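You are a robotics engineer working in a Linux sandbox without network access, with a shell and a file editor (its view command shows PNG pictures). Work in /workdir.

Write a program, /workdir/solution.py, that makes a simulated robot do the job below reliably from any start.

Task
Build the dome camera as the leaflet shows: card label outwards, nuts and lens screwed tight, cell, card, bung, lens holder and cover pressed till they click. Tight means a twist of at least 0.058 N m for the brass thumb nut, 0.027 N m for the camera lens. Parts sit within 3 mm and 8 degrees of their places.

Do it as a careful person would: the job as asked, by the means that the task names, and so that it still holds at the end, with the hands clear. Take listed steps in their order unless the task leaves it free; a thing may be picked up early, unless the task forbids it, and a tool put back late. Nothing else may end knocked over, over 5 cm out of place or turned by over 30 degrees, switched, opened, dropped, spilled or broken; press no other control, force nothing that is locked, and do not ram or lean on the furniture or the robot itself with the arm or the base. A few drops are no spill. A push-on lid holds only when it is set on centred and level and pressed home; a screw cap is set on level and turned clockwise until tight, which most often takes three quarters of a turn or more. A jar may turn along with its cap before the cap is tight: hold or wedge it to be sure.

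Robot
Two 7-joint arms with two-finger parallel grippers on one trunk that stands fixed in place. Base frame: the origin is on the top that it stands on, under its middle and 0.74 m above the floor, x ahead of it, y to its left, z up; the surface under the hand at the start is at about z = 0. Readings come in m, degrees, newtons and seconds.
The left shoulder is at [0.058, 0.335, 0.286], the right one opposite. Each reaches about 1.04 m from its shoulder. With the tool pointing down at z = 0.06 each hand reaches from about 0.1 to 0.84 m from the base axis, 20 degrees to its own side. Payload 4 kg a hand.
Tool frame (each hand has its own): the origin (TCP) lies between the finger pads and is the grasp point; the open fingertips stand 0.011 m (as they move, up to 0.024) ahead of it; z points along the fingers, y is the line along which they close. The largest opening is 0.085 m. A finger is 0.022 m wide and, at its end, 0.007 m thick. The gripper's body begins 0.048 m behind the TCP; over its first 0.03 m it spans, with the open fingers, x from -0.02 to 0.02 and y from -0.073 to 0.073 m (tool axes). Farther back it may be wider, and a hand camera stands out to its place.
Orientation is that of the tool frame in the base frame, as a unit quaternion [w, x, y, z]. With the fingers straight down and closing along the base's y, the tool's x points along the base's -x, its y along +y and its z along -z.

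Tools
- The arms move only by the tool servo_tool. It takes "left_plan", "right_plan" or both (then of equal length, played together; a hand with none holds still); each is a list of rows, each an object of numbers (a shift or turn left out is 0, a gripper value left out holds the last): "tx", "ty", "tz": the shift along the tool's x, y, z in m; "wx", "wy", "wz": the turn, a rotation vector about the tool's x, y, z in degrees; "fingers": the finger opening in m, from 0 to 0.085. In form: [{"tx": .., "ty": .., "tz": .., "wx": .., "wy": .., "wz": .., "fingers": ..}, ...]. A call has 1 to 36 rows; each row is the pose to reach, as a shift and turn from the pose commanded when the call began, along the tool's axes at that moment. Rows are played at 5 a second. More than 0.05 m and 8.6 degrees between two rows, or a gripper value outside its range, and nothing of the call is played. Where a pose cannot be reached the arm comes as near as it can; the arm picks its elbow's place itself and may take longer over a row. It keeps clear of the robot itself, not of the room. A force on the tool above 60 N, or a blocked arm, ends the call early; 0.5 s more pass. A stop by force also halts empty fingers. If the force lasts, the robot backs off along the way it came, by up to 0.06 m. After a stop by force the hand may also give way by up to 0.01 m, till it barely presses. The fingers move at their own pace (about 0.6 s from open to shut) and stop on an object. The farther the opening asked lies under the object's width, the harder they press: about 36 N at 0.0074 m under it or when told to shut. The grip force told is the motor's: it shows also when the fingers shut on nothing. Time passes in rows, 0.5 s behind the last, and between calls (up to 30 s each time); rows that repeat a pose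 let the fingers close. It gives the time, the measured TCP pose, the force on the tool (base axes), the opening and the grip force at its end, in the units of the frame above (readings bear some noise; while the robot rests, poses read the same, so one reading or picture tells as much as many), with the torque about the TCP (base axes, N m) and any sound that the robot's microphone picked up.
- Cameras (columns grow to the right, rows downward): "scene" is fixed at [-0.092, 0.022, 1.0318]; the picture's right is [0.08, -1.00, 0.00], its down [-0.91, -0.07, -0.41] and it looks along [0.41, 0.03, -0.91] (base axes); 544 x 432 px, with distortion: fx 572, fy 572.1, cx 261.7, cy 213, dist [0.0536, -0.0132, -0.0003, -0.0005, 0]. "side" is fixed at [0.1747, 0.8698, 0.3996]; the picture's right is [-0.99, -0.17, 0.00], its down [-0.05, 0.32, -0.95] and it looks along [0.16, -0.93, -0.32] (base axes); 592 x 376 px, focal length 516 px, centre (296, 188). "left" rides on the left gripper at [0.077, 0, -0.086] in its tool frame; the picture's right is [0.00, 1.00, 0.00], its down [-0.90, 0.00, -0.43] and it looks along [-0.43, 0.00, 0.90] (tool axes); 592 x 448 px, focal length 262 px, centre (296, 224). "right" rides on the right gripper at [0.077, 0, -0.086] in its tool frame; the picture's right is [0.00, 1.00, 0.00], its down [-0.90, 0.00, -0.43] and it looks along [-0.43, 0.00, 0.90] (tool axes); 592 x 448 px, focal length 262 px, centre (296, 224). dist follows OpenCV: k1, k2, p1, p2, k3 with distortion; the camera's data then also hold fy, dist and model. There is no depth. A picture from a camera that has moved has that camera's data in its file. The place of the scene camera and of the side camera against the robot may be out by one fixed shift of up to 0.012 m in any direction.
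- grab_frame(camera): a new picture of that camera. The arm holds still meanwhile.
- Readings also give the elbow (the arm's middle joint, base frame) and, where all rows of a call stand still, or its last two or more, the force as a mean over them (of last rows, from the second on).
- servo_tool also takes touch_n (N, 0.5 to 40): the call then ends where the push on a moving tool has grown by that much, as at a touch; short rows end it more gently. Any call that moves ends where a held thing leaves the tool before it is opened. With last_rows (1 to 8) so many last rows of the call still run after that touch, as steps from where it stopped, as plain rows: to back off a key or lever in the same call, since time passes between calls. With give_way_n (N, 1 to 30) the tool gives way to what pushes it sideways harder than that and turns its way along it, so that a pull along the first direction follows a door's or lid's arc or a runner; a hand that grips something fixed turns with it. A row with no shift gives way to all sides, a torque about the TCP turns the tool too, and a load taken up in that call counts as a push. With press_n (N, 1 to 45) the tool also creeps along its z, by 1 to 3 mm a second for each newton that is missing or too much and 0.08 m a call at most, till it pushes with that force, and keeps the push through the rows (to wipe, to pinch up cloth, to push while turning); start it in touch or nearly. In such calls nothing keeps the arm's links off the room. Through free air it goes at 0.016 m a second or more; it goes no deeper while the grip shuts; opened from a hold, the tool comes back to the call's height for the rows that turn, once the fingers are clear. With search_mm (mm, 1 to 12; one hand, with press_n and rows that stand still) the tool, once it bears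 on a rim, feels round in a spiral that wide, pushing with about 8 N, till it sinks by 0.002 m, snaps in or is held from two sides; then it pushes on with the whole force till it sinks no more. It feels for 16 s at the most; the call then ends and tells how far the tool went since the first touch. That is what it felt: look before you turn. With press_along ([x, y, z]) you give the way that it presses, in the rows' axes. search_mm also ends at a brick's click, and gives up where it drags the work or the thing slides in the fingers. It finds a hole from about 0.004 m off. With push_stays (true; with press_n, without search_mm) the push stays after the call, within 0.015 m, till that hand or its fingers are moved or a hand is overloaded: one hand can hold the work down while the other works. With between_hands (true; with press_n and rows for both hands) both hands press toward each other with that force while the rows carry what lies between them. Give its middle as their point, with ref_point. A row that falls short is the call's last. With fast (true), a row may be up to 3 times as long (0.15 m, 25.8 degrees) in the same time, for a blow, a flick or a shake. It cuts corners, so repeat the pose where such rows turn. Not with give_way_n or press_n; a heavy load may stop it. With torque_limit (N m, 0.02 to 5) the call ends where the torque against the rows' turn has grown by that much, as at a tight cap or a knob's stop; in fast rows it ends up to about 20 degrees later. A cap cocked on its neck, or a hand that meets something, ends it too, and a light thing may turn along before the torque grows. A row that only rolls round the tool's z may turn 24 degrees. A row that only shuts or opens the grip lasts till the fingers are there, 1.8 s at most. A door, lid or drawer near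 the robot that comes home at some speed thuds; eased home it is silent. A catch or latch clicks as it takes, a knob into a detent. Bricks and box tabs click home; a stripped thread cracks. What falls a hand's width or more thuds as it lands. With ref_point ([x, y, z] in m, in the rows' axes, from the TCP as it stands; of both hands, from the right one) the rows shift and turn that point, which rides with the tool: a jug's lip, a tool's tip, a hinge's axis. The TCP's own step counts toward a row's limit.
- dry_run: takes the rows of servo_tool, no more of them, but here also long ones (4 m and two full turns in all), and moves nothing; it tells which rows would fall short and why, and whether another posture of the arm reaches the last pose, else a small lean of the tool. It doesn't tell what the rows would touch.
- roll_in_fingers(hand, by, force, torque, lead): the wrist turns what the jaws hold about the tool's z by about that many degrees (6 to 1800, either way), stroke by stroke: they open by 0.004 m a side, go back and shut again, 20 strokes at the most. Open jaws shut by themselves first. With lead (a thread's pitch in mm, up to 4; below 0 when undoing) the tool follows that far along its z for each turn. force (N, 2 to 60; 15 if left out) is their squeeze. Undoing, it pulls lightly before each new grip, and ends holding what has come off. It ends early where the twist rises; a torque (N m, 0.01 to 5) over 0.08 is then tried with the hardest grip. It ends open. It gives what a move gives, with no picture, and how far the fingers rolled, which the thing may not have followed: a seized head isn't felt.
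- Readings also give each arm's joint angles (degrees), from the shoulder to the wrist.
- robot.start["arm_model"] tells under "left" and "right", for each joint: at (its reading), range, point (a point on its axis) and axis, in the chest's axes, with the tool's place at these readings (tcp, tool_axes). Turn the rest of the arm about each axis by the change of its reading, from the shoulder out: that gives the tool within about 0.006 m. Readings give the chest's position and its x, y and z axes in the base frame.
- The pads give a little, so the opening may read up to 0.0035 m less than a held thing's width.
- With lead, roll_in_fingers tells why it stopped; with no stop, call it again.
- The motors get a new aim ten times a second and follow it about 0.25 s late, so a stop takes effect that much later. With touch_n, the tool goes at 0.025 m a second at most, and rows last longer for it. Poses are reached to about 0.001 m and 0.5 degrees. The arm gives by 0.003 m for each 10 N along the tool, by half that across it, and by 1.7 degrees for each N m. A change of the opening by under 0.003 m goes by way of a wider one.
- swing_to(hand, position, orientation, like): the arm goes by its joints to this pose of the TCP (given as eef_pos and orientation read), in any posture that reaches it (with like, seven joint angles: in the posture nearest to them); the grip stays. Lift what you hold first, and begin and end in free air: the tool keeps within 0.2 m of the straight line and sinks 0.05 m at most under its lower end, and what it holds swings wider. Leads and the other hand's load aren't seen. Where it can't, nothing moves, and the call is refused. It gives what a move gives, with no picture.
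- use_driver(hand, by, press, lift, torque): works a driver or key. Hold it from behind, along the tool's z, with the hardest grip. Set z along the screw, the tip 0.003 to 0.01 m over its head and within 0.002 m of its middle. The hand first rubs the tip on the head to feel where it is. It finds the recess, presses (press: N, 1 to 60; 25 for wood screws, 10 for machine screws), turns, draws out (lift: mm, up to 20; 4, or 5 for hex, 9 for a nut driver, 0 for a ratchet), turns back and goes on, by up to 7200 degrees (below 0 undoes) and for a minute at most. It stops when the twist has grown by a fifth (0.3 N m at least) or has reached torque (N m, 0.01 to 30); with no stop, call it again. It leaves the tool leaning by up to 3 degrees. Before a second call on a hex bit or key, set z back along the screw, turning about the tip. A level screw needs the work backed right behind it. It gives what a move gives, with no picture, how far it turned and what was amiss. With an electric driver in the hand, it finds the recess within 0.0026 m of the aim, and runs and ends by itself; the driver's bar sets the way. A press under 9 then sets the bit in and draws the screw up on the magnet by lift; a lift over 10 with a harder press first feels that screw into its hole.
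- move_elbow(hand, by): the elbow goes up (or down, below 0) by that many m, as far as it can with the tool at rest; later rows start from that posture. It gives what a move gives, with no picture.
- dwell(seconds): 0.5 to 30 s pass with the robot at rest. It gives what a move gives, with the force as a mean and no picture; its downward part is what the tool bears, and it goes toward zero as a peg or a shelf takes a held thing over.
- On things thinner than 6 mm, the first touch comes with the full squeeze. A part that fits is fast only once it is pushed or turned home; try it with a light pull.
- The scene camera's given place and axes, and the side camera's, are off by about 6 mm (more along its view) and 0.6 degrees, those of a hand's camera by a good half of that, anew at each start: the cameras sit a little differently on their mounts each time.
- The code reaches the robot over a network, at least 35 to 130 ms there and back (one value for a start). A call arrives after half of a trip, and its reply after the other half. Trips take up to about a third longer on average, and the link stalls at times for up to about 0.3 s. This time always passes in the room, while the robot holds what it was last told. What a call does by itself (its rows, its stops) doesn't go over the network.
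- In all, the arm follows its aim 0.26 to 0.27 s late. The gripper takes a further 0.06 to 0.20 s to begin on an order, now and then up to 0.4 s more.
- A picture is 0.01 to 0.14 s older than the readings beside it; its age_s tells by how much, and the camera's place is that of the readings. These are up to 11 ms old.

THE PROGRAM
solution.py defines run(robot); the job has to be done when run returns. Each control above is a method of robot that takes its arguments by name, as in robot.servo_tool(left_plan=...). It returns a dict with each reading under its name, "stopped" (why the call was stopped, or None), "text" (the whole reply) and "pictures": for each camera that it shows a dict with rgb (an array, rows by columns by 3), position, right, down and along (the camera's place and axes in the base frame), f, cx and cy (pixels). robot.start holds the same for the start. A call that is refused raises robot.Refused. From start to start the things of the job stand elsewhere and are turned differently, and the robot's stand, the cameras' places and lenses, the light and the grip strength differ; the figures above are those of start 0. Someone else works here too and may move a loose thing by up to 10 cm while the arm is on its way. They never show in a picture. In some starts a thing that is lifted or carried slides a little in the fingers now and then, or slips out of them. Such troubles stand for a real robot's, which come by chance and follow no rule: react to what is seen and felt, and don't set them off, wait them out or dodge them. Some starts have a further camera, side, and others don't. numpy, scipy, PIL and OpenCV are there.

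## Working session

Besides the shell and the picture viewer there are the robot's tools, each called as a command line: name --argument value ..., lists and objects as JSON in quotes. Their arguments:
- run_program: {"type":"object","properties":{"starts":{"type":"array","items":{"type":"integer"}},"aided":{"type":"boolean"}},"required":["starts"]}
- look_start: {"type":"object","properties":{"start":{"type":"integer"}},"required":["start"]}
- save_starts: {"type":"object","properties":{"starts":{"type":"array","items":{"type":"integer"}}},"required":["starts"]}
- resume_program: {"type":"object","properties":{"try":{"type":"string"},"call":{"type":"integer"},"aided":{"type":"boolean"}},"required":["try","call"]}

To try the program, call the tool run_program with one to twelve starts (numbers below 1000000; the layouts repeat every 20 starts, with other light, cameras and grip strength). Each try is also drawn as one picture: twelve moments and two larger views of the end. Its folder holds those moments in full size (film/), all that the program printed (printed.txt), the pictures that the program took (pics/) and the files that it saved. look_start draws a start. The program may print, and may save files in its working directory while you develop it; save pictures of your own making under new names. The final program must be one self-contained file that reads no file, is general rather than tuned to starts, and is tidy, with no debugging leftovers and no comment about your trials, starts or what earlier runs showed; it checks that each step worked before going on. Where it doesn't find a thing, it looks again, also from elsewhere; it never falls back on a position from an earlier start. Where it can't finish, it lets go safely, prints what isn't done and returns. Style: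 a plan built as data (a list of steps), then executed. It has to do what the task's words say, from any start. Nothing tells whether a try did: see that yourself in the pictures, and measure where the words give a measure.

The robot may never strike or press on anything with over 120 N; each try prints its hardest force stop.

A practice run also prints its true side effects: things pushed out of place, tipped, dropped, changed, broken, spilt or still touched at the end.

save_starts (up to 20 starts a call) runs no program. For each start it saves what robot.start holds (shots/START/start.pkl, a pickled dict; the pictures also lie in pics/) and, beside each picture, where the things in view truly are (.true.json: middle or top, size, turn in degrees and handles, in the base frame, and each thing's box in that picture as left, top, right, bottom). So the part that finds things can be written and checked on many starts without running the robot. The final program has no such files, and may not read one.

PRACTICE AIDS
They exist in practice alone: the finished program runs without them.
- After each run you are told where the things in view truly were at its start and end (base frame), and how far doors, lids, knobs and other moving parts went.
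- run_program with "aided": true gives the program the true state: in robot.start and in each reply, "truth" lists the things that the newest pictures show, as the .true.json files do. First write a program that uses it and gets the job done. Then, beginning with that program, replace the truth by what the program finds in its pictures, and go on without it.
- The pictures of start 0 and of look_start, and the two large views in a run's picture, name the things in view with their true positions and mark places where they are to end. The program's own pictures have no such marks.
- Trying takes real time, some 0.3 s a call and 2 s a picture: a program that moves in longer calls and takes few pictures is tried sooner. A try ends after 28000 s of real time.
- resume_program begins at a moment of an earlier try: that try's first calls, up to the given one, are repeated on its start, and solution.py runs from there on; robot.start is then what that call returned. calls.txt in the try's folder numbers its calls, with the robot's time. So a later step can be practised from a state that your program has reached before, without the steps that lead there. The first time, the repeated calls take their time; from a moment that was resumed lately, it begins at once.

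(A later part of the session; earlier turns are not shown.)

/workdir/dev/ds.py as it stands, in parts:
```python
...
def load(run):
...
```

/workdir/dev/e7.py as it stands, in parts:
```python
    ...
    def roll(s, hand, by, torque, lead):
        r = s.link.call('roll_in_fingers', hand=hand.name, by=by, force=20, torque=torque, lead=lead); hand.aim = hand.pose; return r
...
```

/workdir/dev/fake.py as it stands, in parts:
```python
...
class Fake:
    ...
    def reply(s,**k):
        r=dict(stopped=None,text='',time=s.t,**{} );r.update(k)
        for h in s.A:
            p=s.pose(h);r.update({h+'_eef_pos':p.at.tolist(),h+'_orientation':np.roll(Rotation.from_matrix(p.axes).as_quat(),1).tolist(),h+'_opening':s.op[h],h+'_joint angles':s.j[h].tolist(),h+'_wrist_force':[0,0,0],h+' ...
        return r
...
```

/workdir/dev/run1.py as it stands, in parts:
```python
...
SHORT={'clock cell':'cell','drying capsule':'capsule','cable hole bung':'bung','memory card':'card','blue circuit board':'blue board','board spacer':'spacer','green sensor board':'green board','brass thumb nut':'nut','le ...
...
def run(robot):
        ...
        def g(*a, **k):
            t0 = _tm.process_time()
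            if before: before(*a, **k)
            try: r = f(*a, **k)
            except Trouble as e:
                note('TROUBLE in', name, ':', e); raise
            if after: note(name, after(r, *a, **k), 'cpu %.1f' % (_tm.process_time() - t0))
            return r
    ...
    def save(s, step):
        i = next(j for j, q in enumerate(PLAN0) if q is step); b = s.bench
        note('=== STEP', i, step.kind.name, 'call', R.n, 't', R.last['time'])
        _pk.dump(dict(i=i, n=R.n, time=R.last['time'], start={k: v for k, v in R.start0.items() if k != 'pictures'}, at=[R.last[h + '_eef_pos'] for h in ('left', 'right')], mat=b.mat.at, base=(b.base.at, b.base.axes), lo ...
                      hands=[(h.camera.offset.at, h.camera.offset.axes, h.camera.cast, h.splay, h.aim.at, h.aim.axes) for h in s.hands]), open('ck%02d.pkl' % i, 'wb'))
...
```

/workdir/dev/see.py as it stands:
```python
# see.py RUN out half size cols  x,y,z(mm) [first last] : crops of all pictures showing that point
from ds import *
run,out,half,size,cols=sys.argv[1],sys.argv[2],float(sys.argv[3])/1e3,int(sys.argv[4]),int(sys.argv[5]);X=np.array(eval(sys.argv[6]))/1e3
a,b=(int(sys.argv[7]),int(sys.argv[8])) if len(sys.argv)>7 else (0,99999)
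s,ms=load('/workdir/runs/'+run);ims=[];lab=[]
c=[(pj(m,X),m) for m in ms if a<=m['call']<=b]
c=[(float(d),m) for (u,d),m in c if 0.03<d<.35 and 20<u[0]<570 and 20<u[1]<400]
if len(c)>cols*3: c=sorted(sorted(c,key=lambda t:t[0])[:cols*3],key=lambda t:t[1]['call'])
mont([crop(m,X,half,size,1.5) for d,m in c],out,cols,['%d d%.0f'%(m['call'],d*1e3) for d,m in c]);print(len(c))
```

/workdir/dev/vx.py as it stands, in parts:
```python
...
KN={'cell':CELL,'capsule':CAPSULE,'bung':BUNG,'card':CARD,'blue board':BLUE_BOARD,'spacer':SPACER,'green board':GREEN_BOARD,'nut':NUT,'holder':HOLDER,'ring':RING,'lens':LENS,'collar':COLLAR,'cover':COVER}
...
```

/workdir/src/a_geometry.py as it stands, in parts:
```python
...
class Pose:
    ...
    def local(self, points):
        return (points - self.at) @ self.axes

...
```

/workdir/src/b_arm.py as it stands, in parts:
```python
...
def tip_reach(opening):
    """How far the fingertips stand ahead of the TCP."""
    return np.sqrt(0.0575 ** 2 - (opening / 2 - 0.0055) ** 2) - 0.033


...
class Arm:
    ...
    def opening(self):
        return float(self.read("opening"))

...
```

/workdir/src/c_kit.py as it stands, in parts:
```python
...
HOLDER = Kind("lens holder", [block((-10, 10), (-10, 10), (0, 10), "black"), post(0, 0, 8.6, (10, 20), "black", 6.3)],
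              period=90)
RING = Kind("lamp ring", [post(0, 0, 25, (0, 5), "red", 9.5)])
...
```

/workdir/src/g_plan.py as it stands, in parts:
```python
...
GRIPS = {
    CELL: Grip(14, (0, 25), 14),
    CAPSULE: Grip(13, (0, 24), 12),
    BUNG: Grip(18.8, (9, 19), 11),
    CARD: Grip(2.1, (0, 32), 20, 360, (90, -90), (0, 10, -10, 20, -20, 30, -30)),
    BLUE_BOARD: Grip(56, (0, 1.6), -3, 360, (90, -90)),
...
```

```bash
cd /workdir; cat > lx <<'EOF'
#!/bin/bash
# lx run pattern n [extra exclude]: contact calls only
./lg $1 "$2" 4000 400 "PIC|dwell|# travel|^[0-9]+ t[0-9]+ (servo|swing) . [0-9]+ p .*g [0-9]+ $|^# (press|lower)${4:+|$4}" | sed -E "s/, 'press_along': \[[^]]*\]//; s/'force': 20, //; s/the twist at the wrist rose to the torque asked for/TIGHT/; s/ fingers rolled:.*//; s/ heard: .*//; s/servo //; s/ cpu [0-9.]+//; s/['{}]//g; s/ S[0-9]+: touch$//; s/(S[0-9]+: sank).*/\1/" | head -$3 | cut -c1-190
EOF
chmod +x lx; ./lx 015_start1 "STEP 12" 100 "^# (ident|to_seat|shift|pick|follow)|touch_n.: (4|12)"; sed -n '/STEP 14/,/STEP 15/p' runs/015_start1/log.txt | grep -vE "^#|PIC" | tail -22 | cut -c1-150
```

```text
# === STEP 12 lens holder call 545 t 1443.8
569 t1476 l 6 press_n: 3 p [269.7 -18.6 66.1] yaw 179.2 tilt 0.4 F [0.5, 0.3, 2.4] Tz 0.01 op 19.9 g 37 
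570 t1478 l 6 press_n: 8 p [269.2 -18.8 65. ] yaw 179.2 tilt 0.2 F [-2.3, 1.0, 7.7] Tz 0.03 op 19.9 g 36 heard: snap
571 t1480 l 6 press_n: 1 p [269.2 -18.8 65. ] yaw 179.3 tilt 0.2 F [-3.1, -0.1, 1.0] Tz 0.04 op 19.9 g 37 
# === STEP 13 lamp ring call 575 t 1483.5
599 t1515 l 6 press_n: 3 p [270.1 -18.7 71.2] yaw -0.7 tilt 0.2 F [0.1, 0.1, -0.1] Tz -0.02 op 49.9 g 36 
600 t1517 l 6 press_n: 4 p [270.3 -18.9 68.3] yaw -0.6 tilt 0.0 F [-0.4, 1.1, 4.0] Tz -0.01 op 49.9 g 36 
601 t1519 l 6 press_n: 1 p [270.2 -18.9 68.3] yaw -0.6 tilt 0.0 F [-0.5, 0.5, 2.7] Tz 0.02 op 49.9 g 37 
# === STEP 14 lens call 605 t 1522.5
628 t1552 l 2 press_n: 1 p [270. -18.6 93.2] yaw 88.8 tilt 0.1 F [1.0, -0.1, -0.6] Tz 0.01 op 19.5 g 37 
629 t1553 l 2 press_n: 1 p [269.8 -19.6 92. ] yaw 88.8 tilt 0.1 F [-0.4, 0.0, 0.1] Tz 0.03 op 19.5 g 36 
630 t1554 l 2 press_n: 1 p [269.9 -19.5 90.9] yaw 88.8 tilt 0.1 F [0.6, -0.5, -0.1] Tz 0.03 op 19.5 g 37 
631 t1555 l 2 press_n: 1 p [269.9 -19.2 90.1] yaw 88.8 tilt 0.1 F [-0.8, 0.4, 0.1] Tz -0.03 op 19.5 g 37 
632 t1556 l 2 press_n: 1 p [269.9 -19.2 90.1] yaw 88.8 tilt 0.2 F [0.2, 0.8, -0.3] Tz -0.01 op 19.5 g 37 
633 t1557 l 2 press_n: 1 p [270. -19. 89.7] yaw 88.8 tilt 0.2 F [0.0, 1.2, 1.4] Tz -0.01 op 19.5 g 36 
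634 t1558 l 2 press_n: 1 p [269.7 -18.9 89.1] yaw 88.8 tilt 0.2 F [0.4, 1.2, 0.0] Tz 0.01 op 19.5 g 36 
635 t1559 l 2 press_n: 1 p [269.7 -18.9 88.1] yaw 88.8 tilt 0.1 F [1.0, 0.4, 0.5] Tz 0.02 op 19.5 g 37 
641 t1570 roll_ l 0 by: 45, torque: 0.06, lead: 0.5 p [269.7 -18.8 86. ] yaw 79.4 tilt 0.2 F [0.7, -0.5, -0.7] Tz -0.02 op 19.8 g 36 it has come off its thread and is still held heard: pop, 
645 t1576 l 13 touch_n: 3 p [270. -19.4 75.6] yaw 79.4 tilt 0.2 F [0.2, -0.7, 0.3] Tz 0.02 op 38.7 g 0 S13: touch heard: snap, S13: "touch"
646 t1578 l 6 press_n: 4 p [270.1 -19.5 75.6] yaw 79.4 tilt 0.2 F [-0.2, 1.1, 4.3] Tz -0.02 op 38.7 g 0 
647 t1580 l 6 press_n: 8 p [270.2 -19.5 75.6] yaw 79.4 tilt 0.2 F [-0.7, 1.1, 9.2] Tz -0.02 op 39.1 g 1 
648 t1582 l 6 press_n: 1 p [270.1 -19.6 75.6] yaw 79.4 tilt 0.2 F [0.0, 0.8, 2.2] Tz -0.01 op 38.4 g 0 
# === STEP 15 collar call 651 t 1583.9
673 t1614 l 6 press_n: 2 p [269.7 -19. 97.2] yaw 14.4 tilt 0.4 F [-0.4, 0.0, -0.4] Tz -0.01 op 30.7 g 36 
674 t1616 l 6 press_n: 2 p [269.7 -19.5 92.1] yaw 14.4 tilt 0.3 F [0.1, 0.1, -0.1] Tz -0.01 op 30.7 g 37 
675 t1618 l 6 press_n: 2 p [269.3 -19.5 87.4] yaw 14.4 tilt 0.3 F [0.1, -0.8, 1.2] Tz -0.01 op 30.7 g 37 
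676 t1619 l 6 press_n: 2 p [269.4 -19.3 82.8] yaw 14.4 tilt 0.3 F [0.2, -0.2, 1.9] Tz 0.0 op 30.7 g 36 
677 t1621 l 6 press_n: 4 p [269.5 -19.4 82.8] yaw 14.4 tilt 0.3 F [-0.2, 0.2, 3.8] Tz 0.03 op 30.7 g 36 
678 t1623 l 6 press_n: 8 p [269.5 -19.5 82.8] yaw 14.4 tilt 0.3 F [-0.9, 0.9, 8.1] Tz 0.02 op 30.7 g 36 
679 t1625 l 6 press_n: 1 p [269.6 -19.5 82.9] yaw 14.4 tilt 0.3 F [-0.6, -0.3, 0.2] Tz 0.0 op 30.7 g 37 
680 t1626 l 6 press_n: 1 p [269.6 -19.6 82.8] yaw 14.4 tilt 0.3 F [-0.2, 0.0, 2.8] Tz 0.01 op 30.7 g 36 
# END 1635.6
628 t1552 servo l 2 {'press_n': 1, 'press_along': [-0.0, -0.0, 1.0]} p [270.  -18.6  93.2] yaw 88.8 tilt 0.1 F [1.0, -0.1, -0.6] Tz 0.01 op 19.5 g 37 
629 t1553 servo l 2 {'press_n': 1, 'press_along': [-0.00139828570172968, 0.0014282489667667446, 0.9999980024489978]} p [269.8 -19.6  92. ] yaw 88.8 ti
630 t1554 servo l 2 {'press_n': 1, 'press_along': [-0.00139828570172968, 0.0014282489667667446, 0.9999980024489978]} p [269.9 -19.5  90.9] yaw 88.8 ti
631 t1555 servo l 2 {'press_n': 1, 'press_along': [-0.00139828570172968, 0.0014282489667667446, 0.9999980024489978]} p [269.9 -19.2  90.1] yaw 88.8 ti
632 t1556 servo l 2 {'press_n': 1, 'press_along': [-0.00139828570172968, 0.0014282489667667446, 0.9999980024489978]} p [269.9 -19.2  90.1] yaw 88.8 ti
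633 t1557 servo l 2 {'press_n': 1, 'press_along': [2.99632351105192e-05, 0.002826531845425664, 0.9999960049019857]} p [270.  -19.   89.7] yaw 88.8 til
634 t1558 servo l 2 {'press_n': 1, 'press_along': [2.99632351105192e-05, 0.002826531845425664, 0.9999960049019857]} p [269.7 -18.9  89.1] yaw 88.8 til
635 t1559 servo l 2 {'press_n': 1, 'press_along': [2.99632351105192e-05, 0.002826531845425664, 0.9999960049019857]} p [269.7 -18.9  88.1] yaw 88.8 til
636 t1560 servo l 2  p [269.7 -18.9  88.1] yaw 88.8 tilt 0.1 F [0.4, 0.0, 0.2] Tz 0.01 op 26.2 g 0 j3 -29 j7 8   
637 t1563 dwell l 0 {'seconds': 2} p [269.7 -18.9  88.1] yaw 88.8 tilt 0.1 F [-0.1, -0.9, -0.2] Tz 0.02 op 26.2 g 0 j3 -29 j7 8   
638 t1564 dwell l 0 {'seconds': 0.5} p [269.7 -18.9  88.1] yaw 88.8 tilt 0.1 F [0.1, 0.5, 0.2] Tz -0.02 op 26.2 g 0 j3 -29 j7 8   
640 t1566 servo l 1  p [269.8 -18.8  86. ] yaw 88.8 tilt 0.2 F [-0.3, -0.2, 0.9] Tz 0.02 op 26.2 g 0 j3 -29 j7 8   
641 t1570 roll_ l 0 {'by': 45, 'force': 20, 'torque': 0.06, 'lead': 0.5} p [269.7 -18.8  86. ] yaw 79.4 tilt 0.2 F [0.7, -0.5, -0.7] Tz -0.02 op 19.8 
642 t1571 servo l 2  p [269.7 -18.8  86. ] yaw 79.4 tilt 0.2 F [-0.5, 0.9, 0.3] Tz 0.01 op 30.5 g 0 j3 -31 j7 16   
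643 t1572 servo l 1  p [269.2 -18.7 126. ] yaw 79.4 tilt 0.3 F [-0.4, 0.2, 0.6] Tz 0.03 op 38.7 g 0 j3 -34 j7 19   
644 t1573 servo l 1  p [268.8 -18.8  97.3] yaw 79.4 tilt 0.2 F [-0.2, 0.5, -0.2] Tz -0.01 op 38.7 g 0 j3 -32 j7 16   
645 t1576 servo l 13 {'touch_n': 3} p [270.  -19.4  75.6] yaw 79.4 tilt 0.2 F [0.2, -0.7, 0.3] Tz 0.02 op 38.7 g 0 j3 -30 j7 15 stopped in row 13 (lef
646 t1578 servo l 6 {'press_n': 4, 'press_along': [0.0002600821859707668, 0.0028168901372833816, 0.9999959987356006]} p [270.1 -19.5  75.6] yaw 79.4 t
647 t1580 servo l 6 {'press_n': 8, 'press_along': [0.0002600821859707668, 0.0028168901372833816, 0.9999959987356006]} p [270.2 -19.5  75.6] yaw 79.4 t
648 t1582 servo l 6 {'press_n': 1, 'press_along': [0.0002600821859707668, 0.0028168901372833816, 0.9999959987356006]} p [270.1 -19.6  75.6] yaw 79.4 t
649 t1583 servo l 2  p [269.2 -19.5 135.1] yaw 79.4 tilt 0.3 F [0.8, -0.9, -0.8] Tz 0.03 op 38.4 g 0 j3 -35 j7 19   
650 t1584 dwell l 0 {'seconds': 0.5} p [269.2 -19.5 134.9] yaw 79.4 tilt 0.2 F [-0.6, -0.4, 0.6] Tz 0.0 op 38.4 g 0 j3 -35 j7 20   
```

```bash
cd /workdir; ./lx 015_start1 "resumed" 12; grep -m1 "come off" runs/015_start1/log.txt | cut -c150-600; ./lx 011_start14 "STEP 0" 60 "touch_n.: (4|12)|^# (to_seat|pick|confirm|ident.*(spacer|board|card))"
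```

```text
# resumed at step 12 1376.1 1376.1
537 t1382 l 1 touch_n: 4 p [290. -19.6 64.8] yaw -0.3 tilt 0.1 F [-0.2, -0.7, -0.3] Tz -0.03 op 21.7 g 0 
538 t1393 roll_ l 0 by: 90, torque: 0.075, lead: 0.8 p [290.1 -19.3 64.6] yaw -6.3 tilt 0.2 F [-0.1, 0.1, 0.7] Tz 0.03 op 21.7 g 0 TIGHT fingers rolled: 2.0, strokes: 2
539 t1404 roll_ l 0 by: 90, torque: 0.1, lead: 0.8 p [290. -19.2 64.6] yaw -7.1 tilt 0.3 F [-0.4, -0.2, 0.2] Tz -0.02 op 21.1 g 0 TIGHT fingers rolled: 1.0, strokes: 2
540 t1415 roll_ l 0 by: 90, torque: 0.15, lead: 0.8 p [289.8 -19.1 64.4] yaw -13.4 tilt 0.3 F [0.2, -1.1, 0.7] Tz 0.01 op 21.6 g 0 TIGHT fingers rolled: 2.0, strokes: 2
541 t1426 roll_ l 0 by: 90, torque: 0.2, lead: 0.8 p [290.1 -18.7 64.4] yaw -26.6 tilt 0.2 F [-0.4, 0.7, 0.1] Tz 0.0 op 21.6 g 0 TIGHT fingers rolled: 1.0, strokes: 2
542 t1442 roll_ l 0 by: 90, torque: 0.3, lead: 0.8 p [290.2 -18.4 64.7] yaw -56.1 tilt 0.4 F [0.4, -0.5, 0.6] Tz -0.01 op 21.6 g 0 fingers rolled: 90.0, strokes: 2
# follow_base [269.6 -18.7 0. ] yaw -0.66 score 0.40 ERR [ -6.4 0.3 -26. ] true tilt 0 yaw -91
# === STEP 12 lens holder call 545 t 1443.8
# identify 2 views: lens holder [ 118.8 -148.3 10. ] tilt 0 yaw 61.7 s 0.36 ERR [-0.2 -0.3 0. ] true tilt 0 yaw -119
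# to_seat left grasp [ 118.8 -148.3 29.8] yaw 152 tilt 0 goal [ 0. 0. 35.2] yaw -180
# shift_of [-0.9 0.2 0. ] score 0.48 ERR [-1.1 -0.2 0. ] true tilt 0 yaw -119
 g 36 j3 -31 j7 16 it has come off its thread and is still held {'heard': 'pop', 'fingers rolled': 9.0, 'strokes': 1} heard: pop | fingers rolled: 9.0 | strokes: 1 | stopped: it has come off its thread and is still held
# === STEP 0 cell call 86 t 172.6
# identify 2 views: cell [325.1 177.4 28.4] tilt 25 yaw -2.2 s 0.39 ERR [184.1 44.4 15.4] true tilt 0 yaw -91
# to_mat left grasp [325.2 178.3 51.6] yaw -92 tilt 25 goal [70. 90. 8.] yaw -90
# TROUBLE in shift_of : it is no longer there
# TROUBLE in pick : it is no longer there
# identify 2 views: cell [325.2 177.9 28.4] tilt 25 yaw 2.0 s 0.39 ERR [184.2 44.9 15.4] true tilt 0 yaw -91
# to_mat left grasp [325.1 178.8 51.6] yaw 92 tilt 25 goal [70. 90. 8.] yaw 90
# shift_of [0.5 1.6 0. ] score 0.11 ERR [184.7 46.6 15.4] true tilt 0 yaw -91
# TROUBLE in pick : it is not between the fingers
# scout 2
# search missing []
#
# identify 2 views: cell [141.4 133.1 12.6] tilt 0 yaw 0.0 s 0.49 ERR [ 0.4 0.1 -0.3] true tilt 0 yaw -91
# shift_of [-0.2 -0.1 0. ] score 0.59 ERR [ 0.2 -0. -0.3] true tilt 0 yaw -91
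# follow_base [319.7 130.2 0. ] yaw -0.36 score 0.59
160 t315 r 9 touch_n: 3 p [325.2 84.8 57.6] yaw 164.7 tilt 0.2 F [0.8, 0.7, -0.5] Tz -0.01 op 14.0 g 40 S6: touch 
161 t322 r 5 press_n: 6, search_mm: 3 p [325.1 85. 52.7] yaw 164.4 tilt 0.4 F [-0.1, 0.0, 0.1] Tz 0.0 op 14.0 g 39 S5: sank
162 t324 r 6 press_n: 1 p [325.2 85. 52.7] yaw 164.4 tilt 0.4 F [-0.1, 0.3, 0.3] Tz 0.02 op 14.0 g 40 
# === STEP 1 capsule call 164 t 326.7
# identify 2 views: capsule [458.8 67.8 20. ] tilt 0 yaw 0.0 s 0.64 ERR [-0.2 -0.2 0. ] true tilt 0 yaw -50
# shift_of [-0.6 -0.7 0. ] score 0.39 ERR [-0.8 -0.9 0. ] true tilt 0 yaw -50
# follow_base [319.7 129.3 0. ] yaw -0.40 score 0.28
191 t358 r 9 touch_n: 3 p [325.9 176.3 58.7] yaw -120.3 tilt 0.2 F [0.4, -0.6, 1.3] Tz 0.0 op 12.9 g 40 S6: touch 
192 t363 r 5 press_n: 6, search_mm: 3 p [326. 173.2 49.8] yaw -120.2 tilt 0.6 F [-0.7, 0.3, 1.6] Tz -0.01 op 12.9 g 40 S5: sank
193 t364 r 6 press_n: 1 p [326. 173.2 49.9] yaw -120.2 tilt 0.6 F [0.1, -0.7, 1.3] Tz 0.02 op 12.9 g 40 
# follow_base [319. 128.9 0. ] yaw -0.16 score 0.39
# === STEP 2 bung call 197 t 367.8
# identify 2 views: bung [145.6 300.5 9.5] tilt 0 yaw 0.0 s 0.43 ERR [ 0.6 0.5 -0.5] true tilt 0 yaw 174
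# to_mat right grasp [154.7 295.2 29.7] yaw 150 tilt 20 goal [-79.5 90.8 8. ] yaw 150
# shift_of [ 0.1 -0.4 0. ] score 0.50 ERR [ 0.7 0.1 -0.5] true tilt 0 yaw 174
218 t399 r 12 touch_n: 3 p [248.3 214.8 38.5] yaw 150.0 tilt 20.0 F [0.3, -0.4, 0.7] Tz 0.02 op 18.9 g 39 S12: touch 
219 t400 r 6 press_n: 1 p [248.3 214.8 38.5] yaw 150.0 tilt 20.0 F [0.3, 0.6, 0.5] Tz -0.02 op 18.9 g 40 
# identify 2 views: bung [238.3 220.2 17.6] tilt 0 yaw 150.0 s 0.68 ERR [ 0.3 0.2 -0.4] true tilt 0 yaw 174
# shift_of [0. 0.1 0. ] score 0.52 ERR [ 0.3 0.2 -0.4] true tilt 0 yaw 174
# follow_base [318.9 129.8 0. ] yaw -0.27 score 0.57
244 t430 r 8 touch_n: 3 p [364.4 108. 56.7] yaw -120.3 tilt 0.3 F [1.0, 0.8, 0.4] Tz -0.01 op 18.8 g 40 S6: touch 
245 t443 r 5 press_n: 6, search_mm: 3 p [366.5 105.9 52.4] yaw -120.1 tilt 1.6 F [0.6, 0.0, 0.0] Tz -0.01 op 18.8 g 39 S5: sank
246 t445 r 6 press_n: 1 p [366.5 105.9 52.4] yaw -120.1 tilt 1.6 F [-0.4, 0.6, 0.6] Tz 0.0 op 18.8 g 40 
# === STEP 3 card call 248 t 447.5
# shift_of [0. 0. 0.] score 0.42 ERR [-0.5 -0.1 0.3] true tilt 0 yaw -90
# follow_base [322. 129. 0.] yaw -0.30 score 0.53
276 t489 r 11 touch_n: 3 p [275.5 125. 64.8] yaw -90.3 tilt 9.7 F [0.5, -1.5, -1.5] Tz -0.06 op 1.9 g 34 S8: touch 
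277 t492 r 5 press_n: 6, search_mm: 3 p [275.5 125.1 59.1] yaw -90.3 tilt 10.1 F [0.0, -0.2, 0.3] Tz 0.0 op 1.9 g 34 S5: sank
278 t494 r 6 press_n: 1 p [275.5 125.1 59.1] yaw -90.3 tilt 10.0 F [-0.3, 0.5, 0.7] Tz 0.03 op 1.9 g 33 
# === STEP 4 blue board call 280 t 495.8
# shift_of [ 0.3 -0.2 0. ] score 0.38 ERR [ 0. 0.2 -0.2] true tilt 0 yaw -90
# follow_base [321.2 128.4 0. ] yaw 0.44 score 0.17
306 t531 r 16 touch_n: 3 p [322.1 128.8 41.7] yaw -89.7 tilt 0.3 F [0.0, -1.0, -0.2] Tz -0.02 op 56.1 g 40 S14: touch 
307 t549 r 5 press_n: 6, search_mm: 3 p [323.2 128.2 37.8] yaw -91.1 tilt 0.9 F [-4.2, 1.3, 6.4] Tz 0.14 op 56.1 g 39 went: [0.0007, -0.0008, -0.0003] went: [0.0007, -0.0008, -0.0003]
308 t551 r 6 press_n: 1 p [323.8 127.2 37.8] yaw -90.6 tilt 0.8 F [-3.1, 1.2, 1.2] Tz 0.04 op 56.1 g 40 
# follow_base [322.8 127.8 0. ] yaw -0.23 score 0.47
# === STEP 5 spacer call 312 t 553.8
# shift_of [ 0.1 -0.5 0. ] score 0.71 ERR [ 0. -0.3 0. ] true tilt 0 yaw -147
# follow_base [323.4 127.7 0. ] yaw 0.25 score 0.52
338 t585 r 15 touch_n: 3 p [303.9 107.4 64.8] yaw 15.3 tilt 0.3 F [-0.6, 1.4, 0.3] Tz 0.0 op 11.9 g 40 S7: touch 
339 t596 r 5 press_n: 6, search_mm: 3 p [303.7 109.3 48.7] yaw 15.2 tilt 1.1 F [0.6, 0.4, 1.3] Tz -0.01 op 11.9 g 40 S5: sank
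340 t597 r 6 press_n: 1 p [303.7 109.8 48.6] yaw 15.2 tilt 1.0 F [-1.1, -0.8, 2.5] Tz 0.0 op 11.9 g 40 
# follow_base [323.9 128.9 0. ] yaw -0.70 score 0.47
# === STEP 6 spacer call 344 t 600.8
# to_mat right grasp [115. 254.1 28.2] yaw 135 tilt 20 goal [-85.3 90. 8. ] yaw 151
```

```bash
cd /workdir
cd dev; cat > slide.py <<'EOF'
from vx import *
N={'holder':HOLDER,'ring':RING}
for r in sorted(glob.glob(sys.argv[1])):
    s,ms=load(r);out=[]
    for m in ms:
        h=m['camera'];rd=m['reading']
        if m['tag']=='base' and rd[h+'_finger_force']>10:
            P=Pose(np.array(rd[h+'_eef_pos']),Rotation.from_quat(np.roll(rd[h+'_orientation'],-1)).as_matrix())
            ts=[t for t in m['truth'] if SHORT.get(t['name']) in KN]
            if not ts: continue
            t=min(ts,key=lambda t:np.linalg.norm(P.local(np.array(t['centre']))-[0,0,.028]));k=KN[SHORT[t['name']]];g=GRIPS[k]
            e=P.local(np.array(t['centre']))*1e3-[0,0,tip_reach(g.opening())*1e3+g.tips-k.height*500]
            out.append('%s %.0f,%.0f,%.0f t%d'%(k.name[:4],*e,t['tilt']))
    print(r[-7:],' | '.join(out).replace('-0','0'))
EOF
python slide.py '/workdir/runs/011_*'; python see.py 011_start14 /tmp/a.png 25 200 6 325,177,22 80 125
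```

```text
_start0 cell 0,0,-1 t0 | caps -1,0,0 t1 | bung 0,0,0 t1 | card 0,0,-1 t0 | blue 1,0,-1 t2
_start1 cell 0,0,0 t0 | caps 0,0,-1 t0 | bung 0,-1,-1 t3 | card -1,0,-1 t0 | blue 0,-1,0 t2 | spac 0,0,-1 t1 | spac 1,0,-1 t0 | spac 0,0,-1 t0 | gree -1,0,-1 t2 | nut 0,0,0 t0 | nut 0,0,0 t0 | nut 0,0,0 t2 | lens 2,0,1 t1 | lamp 1,0,-1 t2 | lens 1,0,0 t0 | coll 0,0,0 t0 | coll 3,-1,72 t0
start11 cell 1,0,-1 t0 | caps -1,0,-2 t0 | bung 1,0,-1 t2 | card 0,0,0 t0 | blue 0,-1,0 t1 | spac 1,0,-2 t0 | spac 1,0,-1 t0 | spac 1,0,-2 t0 | gree 0,0,-1 t1 | nut 0,0,0 t2 | nut 0,0,0 t0 | nut 0,0,-1 t0 | lens 0,0,0 t0 | lamp 0,-1,-1 t1 | lamp 1,0,2 t0 | lens 1,-1,-1 t0 | coll 1,0,0 t0 | coll -1,-1,74 t0
start14 cell 0,0,-2 t0 | caps 0,0,-1 t0 | bung -1,0,0 t1 | card -1,0,0 t0 | blue 1,0,1 t1 | spac 1,0,-2 t1 | spac 0,0,-2 t0 | spac 0,0,0 t0
_start2 cell 1,0,0 t1 | caps 0,0,-1 t0 | bung 0,1,0 t0 | card -1,0,-4 t48
_start4 cell 0,0,-1 t0 | caps 0,0,1 t1 | bung 0,0,0 t2 | card 0,0,0 t0 | blue 0,1,0 t1 | spac 0,0,-1 t0 | spac 0,0,0 t0 | spac 0,0,-1 t0 | gree -1,0,0 t2 | nut 0,0,0 t0 | nut 1,0,0 t2 | nut 1,0,0 t2 | lens 1,1,0 t0 | lamp 1,0,-2 t3 | lamp 0,0,0 t1 | lens 1,0,-1 t0 | coll 1,0,0 t0 | coll 0,0,0 t0 | coll -2,0,73 t0
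_start8 cell -1,0,-2 t0 | caps 0,0,0 t0 | bung -1,0,-1 t2 | card 0,0,-1 t0 | blue 0,0,0 t0 | spac 1,0,0 t1 | spac 1,0,-1 t0 | spac 1,0,-1 t0 | gree 0,0,-1 t1 | nut 1,0,0 t0 | nut 1,0,0 t0
_start9 cell 0,0,1 t2 | caps 0,0,-1 t0 | bung -1,0,0 t0
10
```

```bash
cd /workdir && ls -la . src dev | head -100 && wc -l src/*
```

```text
.:
total 164
drwxr-xr-x 12 agent agent  4096 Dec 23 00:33 .
drwxr-xr-x 22 root  root   4096 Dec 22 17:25 ..
drwxr-xr-x  2 agent agent  4096 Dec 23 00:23 __pycache__
-rwxr-xr-x  1 agent agent   142 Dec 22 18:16 build
drwxr-xr-x  2 agent agent  4096 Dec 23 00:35 dev
-rwxr-xr-x  1 agent agent   682 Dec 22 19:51 lg
-rwxr-xr-x  1 agent agent   467 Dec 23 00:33 lx
drwxr-xr-x  2 agent agent  4096 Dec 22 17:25 pics
drwxr-xr-x 40 agent agent  4096 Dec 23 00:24 runs
drwxr-xr-x 22 agent agent  4096 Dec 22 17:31 shots
-rw-r--r--  1 agent agent 91398 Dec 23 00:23 solution.py
drwxr-xr-x  2 agent agent  4096 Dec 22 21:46 src
drwxr-xr-x  2 agent agent  4096 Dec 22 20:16 src_old1
drwxr-xr-x  2 agent agent  4096 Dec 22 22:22 src_old2
drwxr-xr-x  3 agent agent  4096 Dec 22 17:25 start0
-rw-r--r--  1 agent agent   538 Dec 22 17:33 tru.py
drwxr-xr-x  2 agent agent  4096 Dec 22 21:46 v

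dev:
total 168
drwxr-xr-x  2 agent agent  4096 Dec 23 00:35 .
drwxr-xr-x 12 agent agent  4096 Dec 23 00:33 ..
-rw-r--r--  1 agent agent   829 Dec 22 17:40 cv0.py
-rw-r--r--  1 agent agent  1512 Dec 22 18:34 ds.py
-rw-r--r--  1 agent agent   770 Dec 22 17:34 e1.py
-rw-r--r--  1 agent agent  2545 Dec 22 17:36 e2.py
-rw-r--r--  1 agent agent  2526 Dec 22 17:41 e3.py
-rw-r--r--  1 agent agent  3036 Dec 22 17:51 e4.py
-rw-r--r--  1 agent agent  9521 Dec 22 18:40 e5.py
-rw-r--r--  1 agent agent   528 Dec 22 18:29 e6.py
-rw-r--r--  1 agent agent  2939 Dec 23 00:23 e7.py
-rw-r--r--  1 agent agent  1856 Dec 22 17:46 f1.py
-rw-r--r--  1 agent agent 11785 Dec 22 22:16 fake.py
-rw-r--r--  1 agent agent  2837 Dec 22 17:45 fit0.py
-rw-r--r--  1 agent agent   741 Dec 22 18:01 g1.py
-rw-r--r--  1 agent agent   399 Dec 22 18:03 g2.py
-rw-r--r--  1 agent agent  4383 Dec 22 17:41 lib0.py
-rw-r--r--  1 agent agent   720 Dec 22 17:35 mont.py
-rw-r--r--  1 agent agent  2751 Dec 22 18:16 rec.py
-rw-r--r--  1 agent agent  5396 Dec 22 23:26 run1.py
-rw-r--r--  1 agent agent   704 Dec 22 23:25 see.py
-rw-r--r--  1 agent agent   795 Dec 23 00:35 slide.py
-rw-r--r--  1 agent agent  1064 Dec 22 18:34 t1.py
-rw-r--r--  1 agent agent   456 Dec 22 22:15 t10.py
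-rw-r--r--  1 agent agent  1496 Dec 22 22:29 t11.py
-rw-r--r--  1 agent agent  1747 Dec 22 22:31 t12.py
-rw-r--r--  1 agent agent  1750 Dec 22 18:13 t2.py
-rw-r--r--  1 agent agent   686 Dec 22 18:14 t3.py
-rw-r--r--  1 agent agent  1039 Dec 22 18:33 t4.py
-rw-r--r--  1 agent agent   593 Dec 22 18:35 t5.py
-rw-r--r--  1 agent agent   931 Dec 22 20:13 t6.py
-rw-r--r--  1 agent agent  2247 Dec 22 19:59 t7.py
-rw-r--r--  1 agent agent   535 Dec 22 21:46 t8.py
-rw-r--r--  1 agent agent  1529 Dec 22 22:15 t9.py
-rw-r--r--  1 agent agent  1185 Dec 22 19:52 tab.py
-rw-r--r--  1 agent agent  2052 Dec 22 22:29 vx.py

src:
total 104
drwxr-xr-x  2 agent agent  4096 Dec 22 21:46 .
drwxr-xr-x 12 agent agent  4096 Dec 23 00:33 ..
-rw-r--r--  1 agent agent  4405 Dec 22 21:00 a_geometry.py
-rw-r--r--  1 agent agent 15812 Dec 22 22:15 b_arm.py
-rw-r--r--  1 agent agent  7466 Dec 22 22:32 c_kit.py
-rw-r--r--  1 agent agent 13836 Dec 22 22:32 d_vision.py
-rw-r--r--  1 agent agent  6369 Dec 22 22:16 e_bench.py
-rw-r--r--  1 agent agent 13402 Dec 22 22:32 f_find.py
-rw-r--r--  1 agent agent  9051 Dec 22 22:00 g_plan.py
-rw-r--r--  1 agent agent  9971 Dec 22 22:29 h_build.py
  144 src/a_geometry.py
  314 src/b_arm.py
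  133 src/c_kit.py
  262 src/d_vision.py
  122 src/e_bench.py
  237 src/f_find.py
  182 src/g_plan.py
  231 src/h_build.py
 1625 total
```

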